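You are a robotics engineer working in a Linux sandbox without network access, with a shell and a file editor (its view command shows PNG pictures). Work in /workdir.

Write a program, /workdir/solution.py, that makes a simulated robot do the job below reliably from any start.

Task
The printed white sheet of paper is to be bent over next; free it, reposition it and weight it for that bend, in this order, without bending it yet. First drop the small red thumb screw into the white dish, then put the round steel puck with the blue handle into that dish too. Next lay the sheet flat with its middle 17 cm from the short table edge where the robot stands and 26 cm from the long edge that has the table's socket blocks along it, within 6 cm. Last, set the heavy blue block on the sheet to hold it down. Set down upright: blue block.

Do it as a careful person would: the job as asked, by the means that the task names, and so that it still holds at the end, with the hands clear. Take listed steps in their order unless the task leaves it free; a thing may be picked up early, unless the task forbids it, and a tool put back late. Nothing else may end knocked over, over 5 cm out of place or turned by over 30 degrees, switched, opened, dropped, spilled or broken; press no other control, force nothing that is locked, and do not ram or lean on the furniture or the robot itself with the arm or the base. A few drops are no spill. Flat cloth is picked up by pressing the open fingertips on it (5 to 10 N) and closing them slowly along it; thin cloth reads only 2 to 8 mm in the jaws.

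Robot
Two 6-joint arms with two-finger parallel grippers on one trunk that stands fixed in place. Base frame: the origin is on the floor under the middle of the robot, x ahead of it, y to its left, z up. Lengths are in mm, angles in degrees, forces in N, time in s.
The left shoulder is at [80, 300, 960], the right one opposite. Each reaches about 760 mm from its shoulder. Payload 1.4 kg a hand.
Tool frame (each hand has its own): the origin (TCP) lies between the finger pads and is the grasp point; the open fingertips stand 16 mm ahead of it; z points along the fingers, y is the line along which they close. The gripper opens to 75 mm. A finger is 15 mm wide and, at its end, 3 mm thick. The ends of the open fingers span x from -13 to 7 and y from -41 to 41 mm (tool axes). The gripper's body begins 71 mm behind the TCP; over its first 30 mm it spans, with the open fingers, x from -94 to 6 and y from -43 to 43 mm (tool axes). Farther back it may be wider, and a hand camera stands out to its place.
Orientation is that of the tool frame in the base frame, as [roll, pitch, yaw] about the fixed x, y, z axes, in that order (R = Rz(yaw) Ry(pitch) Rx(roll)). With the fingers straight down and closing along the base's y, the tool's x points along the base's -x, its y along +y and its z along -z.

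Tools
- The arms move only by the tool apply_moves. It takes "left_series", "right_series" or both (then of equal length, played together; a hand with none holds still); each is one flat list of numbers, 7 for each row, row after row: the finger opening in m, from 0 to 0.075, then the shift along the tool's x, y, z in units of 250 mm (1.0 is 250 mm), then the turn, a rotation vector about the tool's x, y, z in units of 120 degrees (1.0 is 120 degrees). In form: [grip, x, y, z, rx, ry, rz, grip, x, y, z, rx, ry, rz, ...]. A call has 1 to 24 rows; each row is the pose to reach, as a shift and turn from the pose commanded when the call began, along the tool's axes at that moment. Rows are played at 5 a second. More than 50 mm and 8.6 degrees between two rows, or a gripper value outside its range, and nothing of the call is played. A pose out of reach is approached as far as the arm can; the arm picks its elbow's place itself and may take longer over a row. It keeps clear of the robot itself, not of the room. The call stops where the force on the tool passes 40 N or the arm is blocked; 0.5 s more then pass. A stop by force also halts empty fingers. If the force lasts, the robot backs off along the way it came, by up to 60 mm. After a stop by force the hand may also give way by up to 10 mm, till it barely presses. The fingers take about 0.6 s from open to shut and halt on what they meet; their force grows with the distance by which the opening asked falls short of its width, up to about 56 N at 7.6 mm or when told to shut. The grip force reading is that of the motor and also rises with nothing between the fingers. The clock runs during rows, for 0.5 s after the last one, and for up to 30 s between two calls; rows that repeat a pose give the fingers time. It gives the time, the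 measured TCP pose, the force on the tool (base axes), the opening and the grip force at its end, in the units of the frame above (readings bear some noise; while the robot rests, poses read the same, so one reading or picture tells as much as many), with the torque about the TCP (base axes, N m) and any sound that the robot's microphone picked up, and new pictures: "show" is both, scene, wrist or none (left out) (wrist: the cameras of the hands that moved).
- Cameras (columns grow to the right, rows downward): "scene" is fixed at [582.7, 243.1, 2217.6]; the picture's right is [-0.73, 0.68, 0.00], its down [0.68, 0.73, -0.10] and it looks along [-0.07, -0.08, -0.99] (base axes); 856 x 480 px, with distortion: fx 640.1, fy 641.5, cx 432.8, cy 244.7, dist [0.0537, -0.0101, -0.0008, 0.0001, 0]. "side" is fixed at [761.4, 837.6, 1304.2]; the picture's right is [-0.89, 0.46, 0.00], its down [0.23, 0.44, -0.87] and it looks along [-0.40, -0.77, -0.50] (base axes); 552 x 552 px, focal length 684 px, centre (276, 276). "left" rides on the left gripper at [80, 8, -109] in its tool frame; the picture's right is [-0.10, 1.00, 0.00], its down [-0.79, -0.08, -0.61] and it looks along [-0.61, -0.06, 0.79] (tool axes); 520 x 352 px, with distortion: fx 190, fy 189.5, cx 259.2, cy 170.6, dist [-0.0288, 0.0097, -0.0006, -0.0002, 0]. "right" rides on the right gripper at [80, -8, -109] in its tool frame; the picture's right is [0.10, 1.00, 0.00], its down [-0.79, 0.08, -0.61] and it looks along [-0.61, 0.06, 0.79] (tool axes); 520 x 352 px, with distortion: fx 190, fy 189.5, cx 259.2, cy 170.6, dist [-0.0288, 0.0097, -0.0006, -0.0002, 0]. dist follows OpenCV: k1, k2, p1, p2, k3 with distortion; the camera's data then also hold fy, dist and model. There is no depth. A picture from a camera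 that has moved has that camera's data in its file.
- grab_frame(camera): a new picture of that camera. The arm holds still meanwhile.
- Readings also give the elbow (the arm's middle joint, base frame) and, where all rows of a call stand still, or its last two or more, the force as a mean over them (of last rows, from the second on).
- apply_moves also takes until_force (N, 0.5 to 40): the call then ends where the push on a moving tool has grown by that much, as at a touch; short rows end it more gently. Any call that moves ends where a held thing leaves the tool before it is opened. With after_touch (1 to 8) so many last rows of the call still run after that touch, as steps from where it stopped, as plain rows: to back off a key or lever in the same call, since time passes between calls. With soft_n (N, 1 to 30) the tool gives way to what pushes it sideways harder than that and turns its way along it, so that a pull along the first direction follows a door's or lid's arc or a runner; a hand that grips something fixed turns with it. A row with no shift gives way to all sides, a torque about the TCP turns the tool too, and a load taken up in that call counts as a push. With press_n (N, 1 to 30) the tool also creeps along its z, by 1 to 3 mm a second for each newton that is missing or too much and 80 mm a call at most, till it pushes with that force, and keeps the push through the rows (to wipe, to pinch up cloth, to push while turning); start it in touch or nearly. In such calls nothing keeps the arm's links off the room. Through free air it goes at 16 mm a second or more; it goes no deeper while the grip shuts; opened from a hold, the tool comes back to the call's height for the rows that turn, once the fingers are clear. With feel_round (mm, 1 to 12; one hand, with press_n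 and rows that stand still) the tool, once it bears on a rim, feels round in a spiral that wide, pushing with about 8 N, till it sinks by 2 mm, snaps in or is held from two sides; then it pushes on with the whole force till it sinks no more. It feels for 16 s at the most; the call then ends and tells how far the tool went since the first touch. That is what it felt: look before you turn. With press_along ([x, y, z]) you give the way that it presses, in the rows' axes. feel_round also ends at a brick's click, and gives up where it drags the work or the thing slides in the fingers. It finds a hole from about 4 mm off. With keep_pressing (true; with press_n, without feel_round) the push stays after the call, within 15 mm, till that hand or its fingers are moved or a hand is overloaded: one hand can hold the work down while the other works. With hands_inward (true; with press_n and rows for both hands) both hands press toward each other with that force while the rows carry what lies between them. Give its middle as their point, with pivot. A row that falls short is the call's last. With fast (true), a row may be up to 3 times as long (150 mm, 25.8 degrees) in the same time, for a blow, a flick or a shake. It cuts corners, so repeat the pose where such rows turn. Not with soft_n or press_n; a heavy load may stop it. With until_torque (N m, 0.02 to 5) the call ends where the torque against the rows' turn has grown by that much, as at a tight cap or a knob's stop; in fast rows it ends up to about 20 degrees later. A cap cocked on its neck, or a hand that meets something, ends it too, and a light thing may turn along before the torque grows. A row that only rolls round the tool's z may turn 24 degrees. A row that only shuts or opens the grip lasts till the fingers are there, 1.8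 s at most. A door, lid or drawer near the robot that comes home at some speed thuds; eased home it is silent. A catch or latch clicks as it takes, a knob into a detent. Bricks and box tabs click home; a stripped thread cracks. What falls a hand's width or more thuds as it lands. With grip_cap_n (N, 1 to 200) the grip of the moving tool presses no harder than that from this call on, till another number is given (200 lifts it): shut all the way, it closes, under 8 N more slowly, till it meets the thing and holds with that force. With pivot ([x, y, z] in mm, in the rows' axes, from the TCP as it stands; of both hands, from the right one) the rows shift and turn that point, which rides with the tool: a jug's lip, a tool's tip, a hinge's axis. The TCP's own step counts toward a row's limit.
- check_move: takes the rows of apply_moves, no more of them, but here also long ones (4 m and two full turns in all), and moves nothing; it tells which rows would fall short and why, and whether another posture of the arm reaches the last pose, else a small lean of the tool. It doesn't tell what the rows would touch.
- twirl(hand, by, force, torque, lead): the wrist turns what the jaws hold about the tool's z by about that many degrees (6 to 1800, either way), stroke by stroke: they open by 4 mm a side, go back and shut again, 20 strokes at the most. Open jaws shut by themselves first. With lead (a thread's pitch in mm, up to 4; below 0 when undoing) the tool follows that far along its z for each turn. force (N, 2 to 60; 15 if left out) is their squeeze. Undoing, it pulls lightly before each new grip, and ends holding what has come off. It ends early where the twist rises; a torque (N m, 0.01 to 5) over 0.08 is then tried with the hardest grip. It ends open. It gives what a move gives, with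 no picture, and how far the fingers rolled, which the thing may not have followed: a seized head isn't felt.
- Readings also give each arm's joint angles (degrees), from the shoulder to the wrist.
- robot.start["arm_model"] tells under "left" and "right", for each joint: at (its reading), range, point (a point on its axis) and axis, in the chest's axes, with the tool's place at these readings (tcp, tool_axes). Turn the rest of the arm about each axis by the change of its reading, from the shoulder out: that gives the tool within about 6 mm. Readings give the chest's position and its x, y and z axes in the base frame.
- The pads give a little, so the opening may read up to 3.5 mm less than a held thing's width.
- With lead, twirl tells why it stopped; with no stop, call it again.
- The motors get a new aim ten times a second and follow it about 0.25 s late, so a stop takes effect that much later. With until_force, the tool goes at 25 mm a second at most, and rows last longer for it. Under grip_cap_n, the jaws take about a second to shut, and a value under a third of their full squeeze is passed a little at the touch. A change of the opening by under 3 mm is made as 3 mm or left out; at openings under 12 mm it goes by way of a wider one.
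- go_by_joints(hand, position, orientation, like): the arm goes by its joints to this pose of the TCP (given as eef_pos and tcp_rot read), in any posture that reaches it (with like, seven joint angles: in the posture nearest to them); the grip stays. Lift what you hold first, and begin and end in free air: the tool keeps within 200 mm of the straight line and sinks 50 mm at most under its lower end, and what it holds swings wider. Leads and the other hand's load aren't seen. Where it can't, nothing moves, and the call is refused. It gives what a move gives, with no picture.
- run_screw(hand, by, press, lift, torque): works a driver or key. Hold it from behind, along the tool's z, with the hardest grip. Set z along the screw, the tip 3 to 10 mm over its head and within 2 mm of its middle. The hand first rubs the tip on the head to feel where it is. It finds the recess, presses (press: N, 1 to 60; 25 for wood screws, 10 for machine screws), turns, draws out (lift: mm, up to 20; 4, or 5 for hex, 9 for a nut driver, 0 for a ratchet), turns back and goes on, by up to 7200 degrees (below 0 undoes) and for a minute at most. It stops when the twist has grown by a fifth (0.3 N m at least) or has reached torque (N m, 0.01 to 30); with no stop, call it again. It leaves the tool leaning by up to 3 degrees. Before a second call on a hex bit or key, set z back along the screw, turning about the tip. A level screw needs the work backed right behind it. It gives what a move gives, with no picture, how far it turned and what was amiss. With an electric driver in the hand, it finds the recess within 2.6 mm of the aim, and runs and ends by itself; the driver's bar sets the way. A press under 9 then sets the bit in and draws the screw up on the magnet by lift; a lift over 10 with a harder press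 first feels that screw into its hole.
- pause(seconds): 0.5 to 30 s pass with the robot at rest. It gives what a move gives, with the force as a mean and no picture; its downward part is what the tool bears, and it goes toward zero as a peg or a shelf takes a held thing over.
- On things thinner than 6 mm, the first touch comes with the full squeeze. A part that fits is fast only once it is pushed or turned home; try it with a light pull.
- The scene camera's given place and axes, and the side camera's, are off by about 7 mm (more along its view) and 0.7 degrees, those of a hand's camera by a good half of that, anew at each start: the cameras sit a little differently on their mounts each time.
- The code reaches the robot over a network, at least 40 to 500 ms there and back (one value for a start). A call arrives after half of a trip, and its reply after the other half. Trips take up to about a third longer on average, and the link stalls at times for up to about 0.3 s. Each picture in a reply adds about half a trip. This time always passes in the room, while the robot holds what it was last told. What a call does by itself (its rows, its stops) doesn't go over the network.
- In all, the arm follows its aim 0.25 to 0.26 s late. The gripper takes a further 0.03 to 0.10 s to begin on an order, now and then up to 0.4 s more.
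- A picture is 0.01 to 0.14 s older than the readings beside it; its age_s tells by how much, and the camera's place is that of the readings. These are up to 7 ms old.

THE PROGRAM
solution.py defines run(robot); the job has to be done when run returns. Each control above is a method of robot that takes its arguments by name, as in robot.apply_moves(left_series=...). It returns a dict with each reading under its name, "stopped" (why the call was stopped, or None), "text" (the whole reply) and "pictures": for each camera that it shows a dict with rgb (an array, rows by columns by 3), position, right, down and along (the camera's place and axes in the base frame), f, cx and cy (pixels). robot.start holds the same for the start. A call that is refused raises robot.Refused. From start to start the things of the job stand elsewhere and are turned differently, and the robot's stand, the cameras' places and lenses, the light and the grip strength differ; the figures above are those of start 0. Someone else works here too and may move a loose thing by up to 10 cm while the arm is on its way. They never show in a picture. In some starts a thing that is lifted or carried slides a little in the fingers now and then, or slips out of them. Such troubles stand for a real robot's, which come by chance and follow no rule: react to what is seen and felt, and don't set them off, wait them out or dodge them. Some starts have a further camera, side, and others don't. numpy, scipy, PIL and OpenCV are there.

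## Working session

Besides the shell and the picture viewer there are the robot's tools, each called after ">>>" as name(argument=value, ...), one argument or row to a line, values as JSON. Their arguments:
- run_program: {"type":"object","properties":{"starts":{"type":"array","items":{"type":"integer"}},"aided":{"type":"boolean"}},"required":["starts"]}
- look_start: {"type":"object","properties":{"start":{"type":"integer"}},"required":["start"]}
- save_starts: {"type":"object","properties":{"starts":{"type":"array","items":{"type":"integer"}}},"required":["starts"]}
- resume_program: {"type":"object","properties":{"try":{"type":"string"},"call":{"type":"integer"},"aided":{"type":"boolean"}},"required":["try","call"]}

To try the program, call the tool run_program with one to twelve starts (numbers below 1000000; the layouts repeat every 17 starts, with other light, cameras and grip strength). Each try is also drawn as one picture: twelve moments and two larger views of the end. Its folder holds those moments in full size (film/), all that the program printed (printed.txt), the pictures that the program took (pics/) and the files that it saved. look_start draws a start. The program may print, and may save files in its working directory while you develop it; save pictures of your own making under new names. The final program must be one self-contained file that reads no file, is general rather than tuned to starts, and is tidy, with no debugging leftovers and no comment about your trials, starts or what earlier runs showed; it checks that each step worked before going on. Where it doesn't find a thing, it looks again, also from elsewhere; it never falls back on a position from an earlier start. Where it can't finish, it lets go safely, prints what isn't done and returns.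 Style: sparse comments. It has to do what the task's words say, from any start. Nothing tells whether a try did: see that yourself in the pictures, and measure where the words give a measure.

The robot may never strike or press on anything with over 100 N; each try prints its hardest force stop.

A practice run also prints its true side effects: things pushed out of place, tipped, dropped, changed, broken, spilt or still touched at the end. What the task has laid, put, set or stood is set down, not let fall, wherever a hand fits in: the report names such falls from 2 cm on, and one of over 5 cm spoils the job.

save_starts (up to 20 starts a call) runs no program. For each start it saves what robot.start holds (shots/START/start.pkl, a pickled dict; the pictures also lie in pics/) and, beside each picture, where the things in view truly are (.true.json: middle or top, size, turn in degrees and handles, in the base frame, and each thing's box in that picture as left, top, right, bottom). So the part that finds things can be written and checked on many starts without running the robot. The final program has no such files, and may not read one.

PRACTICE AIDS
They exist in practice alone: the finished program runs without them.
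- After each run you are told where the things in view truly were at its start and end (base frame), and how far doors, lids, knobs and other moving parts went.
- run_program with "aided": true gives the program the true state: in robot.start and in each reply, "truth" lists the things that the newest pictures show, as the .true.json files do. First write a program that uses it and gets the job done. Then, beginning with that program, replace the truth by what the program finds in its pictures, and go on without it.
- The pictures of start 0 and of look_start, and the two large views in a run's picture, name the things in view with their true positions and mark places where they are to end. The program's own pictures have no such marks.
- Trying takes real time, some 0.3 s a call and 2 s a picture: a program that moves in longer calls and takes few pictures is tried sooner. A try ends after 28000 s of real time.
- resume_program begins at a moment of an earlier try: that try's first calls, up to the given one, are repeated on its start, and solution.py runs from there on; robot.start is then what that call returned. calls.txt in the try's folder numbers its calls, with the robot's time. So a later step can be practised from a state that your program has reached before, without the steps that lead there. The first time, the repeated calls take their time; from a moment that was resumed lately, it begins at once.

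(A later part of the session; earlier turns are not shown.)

```bash
cd /workdir && cat src/c_job.py
```

```text
# ---------------------------------------------------------------- the job

NAMES = ("sheet", "dish", "screw", "puck", "block")
STEPS = ("drop the thumb screw into the dish", "put the puck into the dish",
         "lay the sheet in its place", "set the block upright on the sheet")
GRIP_HEIGHT = {"screw": 29.0, "puck": 35.0, "block": 28.0}
LOW_GRIP_HEIGHT = {"screw": 23.5, "puck": 27.0}
LOWEST_GRIP_Z = TABLE_Z + 21.5   # any lower, the closing tips would pucker the paper
GRIP_WIDTH = {"screw": (1.5, 30), "puck": (14, 46), "block": (44, 62)}
OPENING = {"screw": 46.0, "puck": 50.0, "block": OPEN}
WEIGHT = {"screw": 0.0, "puck": 0.7, "block": 8.0}
CARRY_HEIGHT = 28.0
SLIDE = 20.0   # how far a load may sink in the fingers
NEAR, RIGHT, LEFT = EDGES = (0, -1), (1, -1), (1, 1)   # axis and sign; the sockets run along the right


@dataclass
class Grasp:
    hand: Hand
    heading: float
    tilt: float
    cost: float

    @property
    def slant(self):
        """The way back from the grip point, for each mm of height."""
        return UP - max(0.5, self.tilt / 52) * ahead(self.heading)


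def clearance(points, obstacles):
    """Distance from each point to the nearest of the upright cylinders (x, y, radius, top)."""
    beside = norm(points[:, None, :2] - obstacles[:, :2], axis=2) - obstacles[:, 2]
    return np.maximum(beside, points[:, None, 2] - obstacles[:, 3]).min(1, initial=np.inf)


def off_sheet(points, sheet):
    """How far the points lie outside the sheet's outline; negative on it."""
    local = (points - sheet.pos) @ turn(UP * sheet.yaw)
    return (np.abs(local[..., :2]) - SHEET_HALF).max(-1)


def at_height(pos, height):
    return np.r_[pos[:2], TABLE_Z + height]


class Job:
    def __init__(self, robot):
        self.robot = robot
        self.left, self.right = self.hands = Hand(robot, "left"), Hand(robot, "right")
        self.grid = np.zeros(2)
        self.edges = {}
        self.things = dict.fromkeys(NAMES)
        self.hints, self.doubted = {}, {}
        self.misses = dict.fromkeys(KINDS, 0)
        self.slides = 0
        self.done = 0

    # ------------------------------------------------------------ looking

    def tie_to_grid(self):
        """Find where the holes lie from the hands' first pictures, and return these as views."""
        pictures, phases = self.robot.start["pictures"], np.zeros(2, complex)
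        for hand in self.hands:
            error = hand.measure(hand.snap(pictures[hand.side]), np.zeros(2))
            if error is not None:
                phases += np.exp(-2j * np.pi * error[:2] / PITCH) * (4 if hand.mount_match else 1)
        self.grid = np.angle(phases) * PITCH / (2 * np.pi)
        dlog('grid', self.grid)  #DEV
        return [hand.look(self.grid, pictures[hand.side]) for hand in self.hands]

    def find_edges(self, views):
        """Look at the table's edges till two views agree on each."""
        for reach, heading in ((400, 15), (400, 5), (340, 10), (340, 22), (430, -5)):
            for hand, own_edge in ((self.right, RIGHT), (self.left, LEFT)):
                if own_edge not in self.edges or NEAR not in self.edges:
                    hand.hover(hand.base + reach * ahead(heading * own_edge[1]))
                    views.append(hand.look(self.grid))
            for edge in EDGES:
                found = np.array([*filter(None, (find_table_edge(view, *edge) for view in views))])
                dlog('edge', edge, found)  #DEV
                if len(found) and np.sum(np.abs(found - np.median(found)) < 8) > 1:
                    self.edges[edge] = np.median(found)
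            if len(self.edges) == len(EDGES):
                return
        raise Trouble("the table's edges were not seen")

    @property
    def corner(self):
        return np.array([self.edges[NEAR], self.edges[RIGHT]])

    @property
    def goal(self):
        return at_height(self.corner + GOAL_FROM_CORNER, 0)

    def find(self, view, name, near=None, within=None):
        inset = {"sheet": 60, "dish": 25}.get(name, -5)
        low, high = self.corner + inset, np.array([self.edges[NEAR] + WORK_DEPTH, self.edges[LEFT]]) - inset
        if within:
            low, high = np.maximum(low, near[:2] - within), np.minimum(high, near[:2] + within)
        if name in KINDS:
            dish = name != "block" and self.things["dish"]
            thing = dish and find_in_dish(view, name, dish) or find_coloured(view, name, low, high, self.things[name])
            if thing and name == "block":
                thing.tipped = not disc_on_top(view, thing)
        elif name == "dish":
            thing = find_dish(view, low, high, self.things[name])
        else:
            thing = find_sheet(view, low, high)
        dev_thing(name, thing, '' if name in KINDS else np.array(view.dev) * 100)  #DEV
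        return thing

    def survey(self):
        """Find all things anew from overhead, with the arms out of the way."""
        for hand in self.hands:
            hand.park()
        reply = self.robot.grab_frame(camera="scene")
        dev_frame(reply)  #DEV
        view = View(reply["pictures"]["scene"])
        fit_to_grid(view, self.grid, 3, 2000)
        for (axis, sign), place in self.edges.items():
            seen = find_table_edge(view, axis, sign)
            if seen and abs(place - seen) < 35:
                view.shift(whole_holes(np.eye(3)[axis] * (place - seen)))
        dev_look(None, view)  #DEV
        screw, self.things = self.things["screw"], dict.fromkeys(NAMES)
        for name in NAMES:
            if name == "screw" and screw and screw.in_dish:  # the puck can cover it there
                self.things[name] = self.find(view, name, screw.pos, 120) or screw
            else:
                self.things[name] = self.find(view, name)

    def need(self, name):
        """The thing as surveyed, or else as the hands' cameras find it."""
        spots = [at_height(self.corner + offset, 0) for offset in product((90, 230), (220, 420, 560, 760))]
        if name in self.hints:
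            spots = sorted([self.hints[name], *spots], key=lambda spot: norm(spot - self.hints[name]))
        while not self.things[name]:
            if not spots:
                raise Trouble(f"the {name} was not found")
            spot = spots.pop(0)
            hand = self.engage(self.nearest_hand(spot))
            hand.hover(spot - 50 * ahead(bearing(spot - hand.base)))
            view = hand.look(self.grid)
            for missing in NAMES:
                self.things[missing] = self.things[missing] or self.find(view, missing, spot, 200)
        self.hints[name] = self.things[name].pos
        return self.things[name]

    def visible_share(self, view, name):
        """How much of the thing no other thing hides from this view."""
        if name not in KINDS:
            return 1.0
        thing = self.things[name]
        lines = np.linspace(KINDS[name].points(thing.pos, thing.yaw, thing.upright), view.pos, 40)
        return np.mean(clearance(lines.reshape(-1, 3), self.obstacles(name)).reshape(40, -1).min(0) > 0)

    def doubt(self, name):
        """A thing that is missed from close by is sought anew, unless that has just confirmed its place."""
        if norm(self.hints[name] - self.doubted.get(name, 0)) > 6:
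            self.doubted[name] = self.hints[name]
            raise Trouble(f"the {name} is not seen where it was")

    def sight(self, hand, name):
        """Measure the thing's place again from above it, unless it is partly hidden."""
        view, known = hand.look(self.grid), self.things[name]
        if self.visible_share(view, name) == 1:
            seen = self.find(view, name, known.pos, 40 if name in KINDS else 110)
            if seen and norm(seen.pos - known.pos) < 45:
                self.things[name] = seen
            else:
                self.doubt(name)
        return self.things[name]

    def steer(self, hand, name):
        """Check from close by that the thing is still there, and trim the hand by the direction to it."""
        view, thing = hand.follow(), self.things[name]
        dev_look(hand, view)  #DEV
        visible, expected = self.visible_share(view, name), thing.pos - view.pos
        direction = direction_to(view, name, thing, visible)
        error = np.full(3, np.inf) if direction is None else (expected - direction * norm(expected)) * (visible == 1)
        dlog('      p%d steer' % DEV['pics'], *hand.dev, error, 'fill %.2f vis %.2f' % (view.dev if np.isscalar(view.dev) else 0, visible), dev_true(name, thing))  #DEV
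        if norm(error) < 11:
            hand.trim[:3] += error
        else:
            self.doubt(name)

    # ------------------------------------------------------------ planning

    def nearest_hand(self, place):
        return min(self.hands, key=lambda hand: norm(place - hand.base))

    def other(self, hand):
        return self.left if hand is self.right else self.right

    def engage(self, hand):
        self.other(hand).park()
        return hand

    def obstacles(self, but=None):
        sizes = {name: (kind.radius, kind.height) for name, kind in KINDS.items()}
        sizes["dish"] = (DISH_RADIUS + 2, DISH_HEIGHT)
        rows = [[*thing.pos[:2], radius, TABLE_Z + height + 15 * thing.in_dish]
                for name, (radius, height) in sizes.items() if name != but and (thing := self.things[name])]
        return np.reshape(rows, (-1, 4))

    def off_sheets_way(self, points):
        sheet = self.things["sheet"]
        return np.min([off_sheet(points - share * (self.goal - sheet.pos), sheet) for share in (0, 0.5, 1)], 0)

    def free_spot(self, name):
        """A clear place on the table that both hands reach."""
        spots = level_grid(self.corner + [90, 200], self.corner + [260, 760], 10).reshape(-1, 3)
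        cost = np.max([norm(spots - hand.base, axis=1) for hand in self.hands], 0)
        for hand, share in product(self.hands, (0, 0.15, 0.3)):
            under_hand = spots + share * (at_height(hand.base, 0) - spots)
            cost += 5 * np.maximum(50 - clearance(under_hand, self.obstacles(name)) + 15 * (share == 0), 0)
        if name == "block":
            cost += 20 * np.maximum(58 - self.off_sheets_way(spots), 0)
        return spots[cost.argmin()]

    def grip_point(self, name, grasp):
        """Where the TCP goes to have the thing amid the pads; after a miss it goes deeper or lower."""
        thing, misses = self.things[name], self.misses[name]
        low = not thing.upright or name == "screw" and misses % 2
        short = (7 if low or name == "screw" else 12 - 0.25 * grasp.tilt) + (0, -6, 4)[misses % 3]
        return at_height(thing.pos - short * ahead(grasp.heading), (LOW_GRIP_HEIGHT if low else GRIP_HEIGHT)[name])

    def plan_grasp(self, hand, name):
        """The hand's best way to take the thing; its cost is infinite if it is out of reach."""
        thing = self.things[name]
        outward = bearing(thing.pos - hand.base)
        if name == "block":
            choices = [(thing.yaw + 90 * k + swing, 2 * abs(swing) if k % 2 else 6 + 4 * abs(swing))
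                       for k in range(4) for swing in (-14, -7, 0, 7, 14)]
        elif thing.upright:
            choices = [(outward + swing, 0) for swing in range(-50, 51, 10)]
        else:
            choices = [(thing.yaw + swing + flip, abs(swing)) for swing in (-20, -10, 0, 10, 20) for flip in (0, 180)]
        obstacles, grasps = self.obstacles(name), [Grasp(hand, 0, 0, np.inf)]
        arrived = norm(hand.pos - thing.pos) < 180
        for (heading, cost), tilt in product(choices, range(0, 57, 2)):
            grasp = Grasp(hand, outward + wrap(heading - outward, 360), tilt, cost)
            point, axes = self.grip_point(name, grasp), tool_axes(heading, tilt)
            stretch = hand.stretch(point, axes)
            if stretch > ARM_STRETCH:
                continue
            outline = hand_outline(OPENING[name]) @ axes.T + point
            way_in = np.vstack([outline + grasp.slant * rise for rise in (0, 15, 30, 45)])
            grasp.cost += 0.12 * abs(grasp.heading - outward) + 0.3 * abs(tilt - 25) + max(tilt - 42, 0)
            grasp.cost += 0.04 * max(stretch - ARM_STRETCH + 30, 0) ** 2
            grasp.cost += 0.3 * max(20 - clearance(way_in, obstacles).min(), 0) ** 2
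            grasp.cost += 0.15 * abs(wrap(heading - hand.heading, 360)) * arrived
            grasps.append(grasp)
        return min(grasps, key=lambda grasp: grasp.cost)

    def easiest_grasp(self, name):
        return min((self.plan_grasp(hand, name) for hand in self.hands), key=lambda grasp: grasp.cost)

    # ------------------------------------------------------------ handling

    def approach(self, name, grasp):
        """Come down on the thing at a slant, stage by stage, looking at each stage."""
        hand = self.engage(grasp.hand)
        stages = [(92, (35, 35, 35)), (50, (12, 7, 12)), (22, (8, 4, 8)), (7, (6, 4, 6)), (0, (4, 3, 4))]
        for _ in range(14):
            if grasp.cost == np.inf:
                raise Trouble(f"the {name} is out of the {hand.side} hand's reach")
            rise, tolerance = stages[0]
            pose = self.grip_point(name, grasp) + grasp.slant * rise, tool_axes(grasp.heading, grasp.tilt)
            if rise > 60:
                hand.move(pose, grip=OPEN, pace=40)
                self.sight(hand, name)
                grasp = self.plan_grasp(hand, name)
            else:
                hand.move(pose, grip=OPENING[name], pace=14)
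                if rise:
                    self.steer(hand, name)
            miss = hand.axes.T @ (self.grip_point(name, grasp) + grasp.slant * rise - hand.pos)
            dlog('      rise %.0f' % rise, 'miss', miss, 'plan %.0f %.0f %.0f' % (grasp.heading, grasp.tilt, grasp.cost))  #DEV
            facing = abs(wrap(grasp.heading - hand.heading, 360)) < 15
            if facing and np.all(np.abs(miss) < tolerance) and hand.pos[2] > LOWEST_GRIP_Z:
                stages.pop(0)
                if not stages:
                    return
        raise Trouble(f"the hand did not settle at the {name}")

    def pick(self, name, grasp):
        dlog('PICK', name, grasp.hand.side, grasp.heading, grasp.tilt, grasp.cost)  #DEV
        hand = grasp.hand
        self.approach(name, grasp)
        hand.mark_slack()
        hand.set_grip(0, grip_cap_n=200 if name == "block" else 30)
        foot = at_height(self.things[name].pos, 0)
        place = hand.axes.T @ (foot - hand.pos) * [1, 0, 1]
        hand.load = Load(name, place, np.degrees(np.arccos(-hand.axes[2, 2])), foot)
        self.misses[name] += not self.holds(hand)
        self.check_hold(hand)
        self.lift(hand)

    def lift(self, hand):
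        lifted = hand.pos + CARRY_HEIGHT * UP, hand.axes
        hand.exert((WEIGHT[hand.load.name] + 2) * UP)
        for _ in range(6):
            hand.move(lifted, pace=10)
            self.check_hold(hand)
            if hand.pos[2] > lifted[0][2] - 8:
                hand.load.aloft = True
                return
        raise Trouble(f"the {hand.load.name} did not come up")

    def holds(self, hand):
        least, most = GRIP_WIDTH[hand.load.name]
        return least < hand.gap < most

    def check_hold(self, hand):
        if not self.holds(hand):
            raise Trouble(f"the {hand.load.name} is not in the fingers")

    def carrying_pose(self, hand, foot):
        """The pose that has the load's foot at the given place, with the hand facing outward."""
        turns = [tool_axes(bearing(foot - hand.base), hand.load.tilt + more) for more in range(0, 25, 2)]
        poses = [(foot - axes @ hand.load.place, axes) for axes in turns]
        return min(poses, key=lambda pose: max(hand.stretch(*pose), ARM_STRETCH + 2))

    def raised(self, hand, feet, turns):
        """Raise these places of the load's foot till the hand and the load pass clear of all things."""
        obstacles, radius = self.obstacles(hand.load.name), KINDS[hand.load.name].radius
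        feet[1:-1, 2] = TABLE_Z + CARRY_HEIGHT + (0 if self.things["dish"] else DISH_HEIGHT)
        for place, axes in zip(feet[1:], turns[1:]):
            outline = np.vstack([(hand_outline(hand.gap) - hand.load.place) @ axes.T, cylinder(radius, -SLIDE, 20)])
            while clearance(outline + place, obstacles).min() < 20:
                place[2] += 3
        feet[:, 2] = (feet[:, 2] - 1.5 * norm(feet[:, None, :2] - feet[:, :2], axis=2)).max(1)
        return feet

    def carry(self, hand, foot):
        """Take the load's foot to the given place, on whichever of a few arcs stays lowest."""
        way, swing = foot - hand.foot, wrap(bearing(foot - hand.base) - hand.heading, 360)
        shares = np.linspace(0, 1, int(norm(way) / 15) + 2)
        turns = [tool_axes(hand.heading + share * swing, hand.load.tilt) for share in shares]
        line, bulge = hand.foot + np.outer(shares, way), np.outer(shares * (1 - shares), np.cross(UP, way))
        arcs = [self.raised(hand, line + bow * bulge, turns) for bow in (0, 0.3, -0.3, 0.6, -0.6)]
        feet = arcs[np.argmin([arc[:, 2].max() + 2 * rank for rank, arc in enumerate(arcs)])]
        dlog('   CARRY', hand.load.name, [arc is feet for arc in arcs].index(True), (feet[:, 2] - TABLE_Z).round().astype(int))  #DEV
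        hand.move(*[(place - axes @ hand.load.place, axes) for place, axes in zip(feet, turns)], pace=20)
        self.check_hold(hand)

    def bring_down(self, hand, foot, gap=10.0, slant=UP):
        """Lower the load at a slant to `gap` over the place, then straight on till something bears it."""
        for rise in (22, 0):
            if hand.foot[2] > foot[2] + gap + rise + 5:
                hand.move(self.carrying_pose(hand, foot + gap * UP + rise * slant), pace=10)
        self.check_hold(hand)
        hand.load.aloft = False
        if not hand.lower(hand.foot[2] - foot[2] + 20):
            raise Trouble(f"nothing bears the {hand.load.name}")
        hand.relax()
        if hand.foot[2] > foot[2] + 39:
            self.lift(hand)
            raise Trouble(f"something is in the {hand.load.name}'s way")

    def let_go(self, hand):
        dev_frame(self.robot.grab_frame(camera=hand.side)); dev_thing(hand.load.name, Thing(hand.foot), 'AT RELEASE')  #DEV
        self.hints[hand.load.name] = hand.foot
        hand.set_grip(hand.gap + (25 if hand.load.name == "block" else 16))
        hand.load = None
        hand.shift(UP * 55 - hand.axes[:, 2] * 20, pace=12)

    def set_down(self, hand, foot):
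        self.carry(hand, foot + CARRY_HEIGHT * UP)
        self.bring_down(hand, foot)
        self.let_go(hand)

    def take(self, name, hand):
        """Pick the thing up with this hand; False if it first had to be brought nearer."""
        grasp, spot = self.plan_grasp(hand, name), self.free_spot(name)
        easiest = self.easiest_grasp(name)
        if (grasp.tilt > 42 or grasp.cost > easiest.cost + 20) and norm(spot - self.things[name].pos) > 60:
            self.pick(name, easiest)
            self.set_down(easiest.hand, spot)
            return False
        self.pick(name, grasp)
        return True

    def recover(self):
        """Put back what is still held, open the fingers and withdraw."""
        for hand in self.hands:
            with suppress(Trouble, self.robot.Refused):
                if hand.load and self.holds(hand) and hand.load.aloft:
                    self.set_down(hand, hand.load.origin)
            with suppress(Trouble, self.robot.Refused):
                if hand.load and self.holds(hand):
                    hand.lower(hand.foot[2] - TABLE_Z + 20)
                    hand.relax()
            with suppress(Trouble, self.robot.Refused):
                if hand.load:
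                    self.let_go(hand)
                hand.park()

    # ------------------------------------------------------------ the steps

    def put_in_dish(self, name):
        """The screw goes to the far side of the floor, and the puck beside its upright stem."""
        hand = self.nearest_hand(self.things["dish"].pos)
        if not self.take(name, hand):
            return
        dish, screw = self.things["dish"], self.things["screw"]
        outward = ahead(bearing(dish.pos - hand.base))
        aside = 14 * outward
        if name == "puck":
            away = (dish.pos - screw.pos) * [1, 1, 0] - outward
            aside = 17 * away / norm(away)
        self.carry(hand, dish.pos + (20 + SLIDE) * UP - 25 * outward)
        foot = at_height(self.sight(hand, "dish").pos + aside, DISH_FLOOR)
        gap, slant = 18, UP - aside / 60
        for rise in (66, 42):
            hand.move(self.carrying_pose(hand, foot + gap * UP + rise * slant), pace=12)
        self.bring_down(hand, foot, gap, slant)
        self.let_go(hand)

    def place_sheet(self):
        """Press the fingertips on the sheet ahead of its middle and draw it along, flat."""
        sheet, block = self.things["sheet"], self.need("block")
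        if self.off_sheets_way(block.pos) < (42 if self.slides else 20):
            grasp = self.easiest_grasp("block")
            self.pick("block", grasp)
            return self.set_down(grasp.hand, self.free_spot("block"))
        hand, way = self.engage(self.nearest_hand(self.goal)), self.goal - sheet.pos
        line = sheet.pos + np.arange(0, 100, 5)[:, None] * way / norm(way)
        spot = line[off_sheet(line, sheet) < -50][-1]
        spot -= ahead(bearing(spot - hand.base)) * max(norm((spot - hand.base)[:2]) - 600, 0)
        heading = bearing(spot + way / 2 - hand.base)
        tilt = next((tilt for tilt in range(16, 44, 2)
                     if all(hand.stretch(end + 16 * UP, tool_axes(heading, tilt)) < 480 for end in (spot, spot + way))), 44)
        axes = tool_axes(heading, tilt)
        touch = spot - axes @ [12, 0, 16]
        hand.move((np.r_[(touch - 50 * ahead(heading))[:2], TRAVEL_Z], axes), grip=OPEN, pace=40)
        seen = self.find(hand.look(self.grid), "sheet", sheet.pos, 120)
        if seen and norm(seen.pos - sheet.pos) > 40:
            raise Trouble("the sheet has moved")
        for rise in (40, 10):
            hand.move((touch + rise * UP, axes), grip=36, pace=14)
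        hand.mark_slack()
        if not hand.lower(30):
            raise Trouble("the fingertips did not meet the sheet")
        end = hand.pos + way - 10 * ahead(heading), hand.axes  # the tips creep outward as they let go
        hand.exert(-4 * UP)
        self.slides += 1
        self.hints["sheet"] = self.goal
        for _ in range(2):
            if norm(end[0] - hand.pos) > 8:
                hand.move(end, pace=10)
        hand.relax()
        hand.exert(3 * UP)
        hand.shift(40 * UP, pace=12)

    def weight_sheet(self):
        sheet = self.things["sheet"]
        hand = self.nearest_hand(sheet.pos)
        if self.take("block", hand):
            self.set_down(hand, sheet.pos)

    def advance(self):
        """See how far the job has got; gives the first step that does not hold yet, if any."""
        self.survey()
        dish = self.need("dish")
        for self.done, name in enumerate(("screw", "puck")):
            thing = self.need(name)
            thing.in_dish |= norm((thing.pos - dish.pos)[:2]) < DISH_RADIUS - 14
            if not thing.in_dish:
                return partial(self.put_in_dish, name)
        self.done = 2
        sheet, block = self.need("sheet"), self.need("block")
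        weighted = off_sheet(block.pos, sheet) < -50
        if norm(sheet.pos - self.goal) > (45 if weighted else 28):
            return self.place_sheet
        self.done = 3
        if not weighted:
            return self.weight_sheet
        if block.tipped:
            raise Trouble("the block is not upright")
        self.done = 4
        return None


def run(robot):
    job = Job(robot)
    views = job.tie_to_grid()
    failures = 0
    for rounds_left in reversed(range(30)):
        try:
            if len(job.edges) < len(EDGES):
                job.find_edges(views)
            step = job.advance()
            if not step or not rounds_left:
                break
            step()
            failures = 0
        except (Trouble, robot.Refused) as trouble:
            print(f"Trouble: {trouble}")
            dlog('TROUBLE', trouble)  #DEV
            job.recover()
            failures += 1
            if failures == 8:
                break
    job.recover()
    print("Not done: " + "; ".join(STEPS[job.done:]) if STEPS[job.done:] else "The job is done.")
```

```bash
cd /workdir && cat src/b_hand.py
```

```text
# ---------------------------------------------------------------- the hands

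OPEN = 75.0
TRAVEL_Z = TABLE_Z + 120
ARM_STRETCH = 511.0
JOINT_GIVE = np.array([0.7, 0.7, 0.7, 0.7, 5.7, 5.7, 5.7]) / 1000   # degrees per N mm
FAULT_SPREAD = np.array([1, 1, 1, 1.5, 5, 3, 3, 20, 20, 20])        # seven joints, then a fixed shift
LOOK_SPREAD = np.array([2.5, 2.5, 2, 0.5, 0.5, 0.5])


class Trouble(Exception):
    """A step did not go as planned."""


@dataclass
class Load:
    name: str
    place: np.ndarray   # the middle of its foot, in the tool frame
    tilt: float
    origin: np.ndarray
    aloft: bool = False


def tool_axes(heading, tilt):
    """Fingers down, then tilted up toward the heading; they close along a level line."""
    return turn(UP * heading) @ turn([0, -tilt, 0]) @ np.diag([-1.0, 1.0, -1.0])


def ahead(heading):
    return turn(UP * heading)[:, 0]


def hand_outline(gap):
    """Points on the underside of the fingers, the body and the camera, in the tool frame."""
    finger = [(6, 3, 16), (-12, 3, 16), (6, 8, -10), (-30, 6, -8), (6, 15, -35), (-55, 10, -35),
              (6, 24, -55), (-95, 8, -50)]
    points = [(x, side * (gap / 2 + y), z) for x, y, z in finger for side in (-1, 1)]
    points += [(x, y, z) for x, z in ((88, -106), (104, -122)) for y in (-20, 20)]
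    return np.array(points + [(6, 0, -60), (45, 0, -118), (-145, 0, -135)], float)


class Hand:
    """One arm; pos and axes are its readings, corrected by what its camera has seen."""

    def __init__(self, robot, side):
        self.robot, self.side = robot, side
        self.model = {key: np.array(value) for key, value in robot.start["arm_model"][side].items()}
        self.joints = self.model["point"] + robot.start["chest position"]
        self.base = np.r_[self.joints[0, :2], self.joints[1, 2]]
        self.grip, self.load = OPEN, None
        self.read(robot.start)
        self.aim_pos, self.aim_axes = self.read_pos, self.read_axes
        view = View(robot.start["pictures"][side])
        self.camera_place = self.read_axes.T @ (view.pos - self.read_pos)
        self.camera_axes = self.read_axes.T @ view.axes
        self.mount, self.mount_match, self.brightest = self.camera_place, 0.0, 0.0
        self.white, self.anchor = view.white, view
        self.normal, self.evidence = np.diag(FAULT_SPREAD ** -2.0), np.zeros(len(FAULT_SPREAD))
        self.trim = np.zeros(6)
        self.learn(np.zeros(6), slice(0, 3), 2)

    # ------------------------------------------------------------ where it is

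    def read(self, reply):
        self.read_pos = np.array(reply[f"{self.side}_eef_pos"], float)
        self.read_axes = Rotation.from_euler("xyz", reply[f"{self.side}_tcp_rot"], degrees=True).as_matrix()
        self.gap = reply[f"{self.side}_finger_gap"]
        self.angles = reply[f"{self.side}_joint angles"]  #DEV
        rotation, shift, columns = np.eye(3), np.zeros(3), []
        for axis, point, angle in zip(self.model["axis"], self.joints, reply[f"{self.side}_joint angles"] - self.model["at"]):
            hinge, place = rotation @ axis, rotation @ point + shift
            columns.append(np.r_[np.radians(np.cross(hinge, self.read_pos - place)), hinge])
            rotation = rotation @ turn(axis * angle)
            shift = place - rotation @ point
        self.jacobian = np.array(columns).T
        self.fault_effects = np.c_[self.jacobian, np.eye(6, 3)]

    def learn(self, error, rows, weight):
        """Explain these rows of the readings' error, with all earlier ones, by faults of the joints."""
        effects = (self.fault_effects / LOOK_SPREAD[:, None])[rows]
        self.normal += weight * effects.T @ effects
        self.evidence += weight * effects.T @ (error / LOOK_SPREAD)[rows]
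        self.faults = np.linalg.solve(self.normal, self.evidence)

    @property
    def error(self):
        return self.fault_effects @ self.faults + self.trim

    @property
    def pos(self):
        return self.read_pos + self.error[:3]

    @property
    def axes(self):
        return turn(self.error[3:]) @ self.read_axes

    @property
    def heading(self):
        return bearing(self.axes[:, 1]) - 90

    @property
    def inward(self):
        return ahead(bearing(self.base - self.pos))

    @property
    def foot(self):
        return self.pos + self.axes @ self.load.place

    def place(self, view):
        """Put the view where the hand's camera is thought to be."""
        view.pos, view.axes, view.white = self.pos + self.axes @ self.mount, self.axes @ self.camera_axes, self.white
        return view

    def snap(self, picture=None):
        if picture is None:
            reply = self.robot.grab_frame(camera=self.side)
            picture = reply["pictures"][self.side]
            dev_frame(reply)  #DEV
        view = View(picture)
        if self.gap > OPEN - 1:
            self.brightest = np.maximum(self.brightest, view.grey)  # only the fingers stay dark in all pictures
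            mount, match = fit_mount(view, self.brightest, self.camera_place, self.camera_axes)
            if match > max(self.mount_match, 0.78):
                self.mount, self.mount_match = mount, match
        dev_view(self, self.place(view))  #DEV
        return self.place(view)

    def error_in(self, view):
        axes = view.axes @ self.camera_axes.T
        return np.r_[view.pos - axes @ self.mount - self.read_pos, turn_vector(axes @ self.read_axes.T)]

    def measure(self, view, grid_origin):
        """The error of the readings, up to whole holes; None if the view shows too few of them."""
        if not any(fit_to_grid(view, grid_origin, doubt, 450) for doubt in (4, 11)):
            return None
        self.white = view.white
        return self.error_in(view)

    def look(self, grid_origin, picture=None):
        """A picture whose holes correct the hand's pose."""
        view = self.anchor = self.snap(picture)
        error = self.measure(view, grid_origin)
        before = self.error  #DEV
        if error is not None:
            weight = min(len(view.holes) / 80, 1) ** 2 * (1 if self.mount_match else 0.2)
            self.learn(error, slice(2, 6), weight)
            step = whole_holes(self.error - error)
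            view.shift(step)
            error[:3] += step
            self.learn(error, slice(0, 2), weight)
            self.trim += error - self.error
        dev_look(self, view, before)  #DEV
        return view

    def follow(self):
        """A picture that corrects the hand's pose by what it shares with the one before."""
        view = self.snap()
        before = self.error  #DEV
        if fit_to_anchor(view, self.anchor):
            step = self.error_in(view) - self.error
            if norm(step[:3]) < 12 and norm(step[3:]) < 2:
                self.trim += step
        self.anchor = self.place(view)
        self.dev = (view.dev, (self.error - before)[:3])  #DEV
        return view

    def stretch(self, pos, axes):
        """Distance from shoulder to wrist at this pose; infinite if the wrist cannot take it."""
        centre = pos - self.faults[-3:] + axes @ [-44.5, 0, -166] - self.base
        outward = ahead(bearing(centre))
        along = np.array([axes[:, 2] @ outward, axes[2, 2]])
        wrist = np.array([centre @ outward - 20, centre[2]]) - 74 * along / norm(along)
        distance = norm(wrist)
        forearm = bearing(wrist) - np.degrees(np.arccos(min(distance / 516, 1))) - 14
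        if abs(forearm - bearing(along)) > 82 or abs(wrap(bearing(axes[:, 1]) - 90 - bearing(outward), 360)) > 100:
            return np.inf
        return distance

    # ------------------------------------------------------------ moving

    def move(self, *poses, grip=None, pace=30.0, hold=0, **options):
        """Go through the (position, axes) poses at up to `pace` mm a row.

        The motors' aim keeps its present lead over the arm, which is what bears a load.
        """
        self.grip = self.grip if grip is None else grip
        stops = [(self.pos, self.axes), *poses]
        places = np.array([np.r_[pos - self.pos, turn_vector(axes @ self.axes.T)] for pos, axes in stops])
        legs = np.diff(places, axis=0)
        times = np.r_[0, np.cumsum(np.maximum(norm(legs[:, :3], axis=1) / pace, norm(legs[:, 3:], axis=1) / 6) + 1e-6)]
        count = int(np.ceil(times[-1]))
        speeds = np.r_[0.3, 0.7, np.ones(count - 2), 0.7, 0.3] if count > 1 else np.ones(2)
        moments = np.r_[np.cumsum(speeds) / speeds.sum(), np.ones(hold)] * times[-1]
        lead, lead_turn = self.aim_pos - self.read_pos, turn_vector(self.aim_axes @ self.read_axes.T)
        aims = []
        for row in np.array([np.interp(moments, times, column) for column in places.T]).T:
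            pos = self.read_pos + row[:3]
            swing = turn(UP * (bearing(pos - self.base) - bearing(self.read_pos - self.base)))
            aims.append((pos + swing @ lead, turn(swing @ lead_turn) @ turn(row[3:]) @ self.read_axes))
        if not all(self.play(aims[first:first + 24], **options) for first in range(0, len(aims), 24)):
            self.play([(self.aim_pos + step * self.inward, self.aim_axes) for step in (8, 20, 28)])
            raise Trouble(f"the {self.side} arm came to the end of its reach")

    def play(self, aims, **options):
        """Send the motors through these poses; False if they ended well short of the last."""
        series = []
        for pos, axes in aims:
            series += [self.grip / 1000, *(self.aim_axes.T @ (pos - self.aim_pos) / 250),
                       *(turn_vector(self.aim_axes.T @ axes) / 120)]
        reply = self.robot.apply_moves(**{f"{self.side}_series": [float(v) for v in series]}, **options)
        self.read(reply)
        step = aims[-1][0] - self.aim_pos  #DEV
        short_row = re.search(r"out of reach.*?row (\d+)", reply["text"])
        self.aim_pos, self.aim_axes = aims[int(short_row[1]) - 1 if short_row else -1]
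        dev_move(self, step, reply)  #DEV
        if reply["stopped"]:
            self.aim_pos, self.aim_axes = self.read_pos, self.read_axes
            raise Trouble(reply["stopped"])
        return norm(aims[-1][0] - self.aim_pos) < 15

    def shift(self, vector, **options):
        self.move((self.pos + vector, self.axes), **options)

    def set_grip(self, gap, **options):
        self.shift(np.zeros(3), grip=min(gap, OPEN), hold=3, **options)

    def exert(self, force):
        """Lead the soft joints by as much as makes the tool push with this much more force."""
        lead = self.jacobian @ (JOINT_GIVE * (force @ np.degrees(self.jacobian[:3])))
        self.move((self.pos + lead[:3], turn(lead[3:]) @ self.axes), pace=12)

    def relax(self):
        """Take the aim back to where the arm is, so that it neither pushes nor springs."""
        self.move((self.pos + self.read_pos - self.aim_pos, self.read_axes @ self.aim_axes.T @ self.axes), pace=10)

    def mark_slack(self):
        """Note that the arm hangs free, so that its aim is where it reads."""
        self.aim_pos = self.read_pos
        if norm(turn_vector(self.aim_axes @ self.read_axes.T)) > 3:
            self.aim_axes = self.read_axes

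    def lower(self, depth):
        """Sink in small steps; True where something holds the hand up within this depth."""
        start, axes, slack = self.pos, self.axes, 14.0
        while self.pos[2] > start[2] - depth:
            height = self.pos[2]
            self.move((np.r_[(start[:2] + self.pos[:2]) / 2, height - 5], axes))
            sunk = height - self.pos[2]
            slack = 7.0 if sunk > 3.5 else slack - 5 + sunk
            if slack < 0:
                return True
        return False

    def hover(self, place):
        """High over the place, or as near to it as the wrist allows, for a look at the table."""
        heading, reach = bearing(place - self.base), np.clip(norm((place - self.base)[:2]), 330, 470)
        pos = np.r_[(self.base + reach * ahead(heading))[:2], TRAVEL_Z + 25]
        self.move((np.r_[self.pos[:2], pos[2]], self.axes), (pos, tool_axes(heading, 12)), grip=OPEN, pace=40)

    def park(self):
        """Up, and out to the side of the table."""
        heading = 50 * np.sign(self.base[1])
        home = np.r_[(self.base + 340 * ahead(heading))[:2], TRAVEL_Z + 20]
        if norm(self.pos - home) > 40:
            self.mark_slack()
            above = self.pos + (UP + 0.25 * self.inward) * max(home[2] - self.pos[2], 0)
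            self.move((above, self.axes), (home, tool_axes(heading, 15)), pace=40)
            self.trim = np.zeros(6)
```

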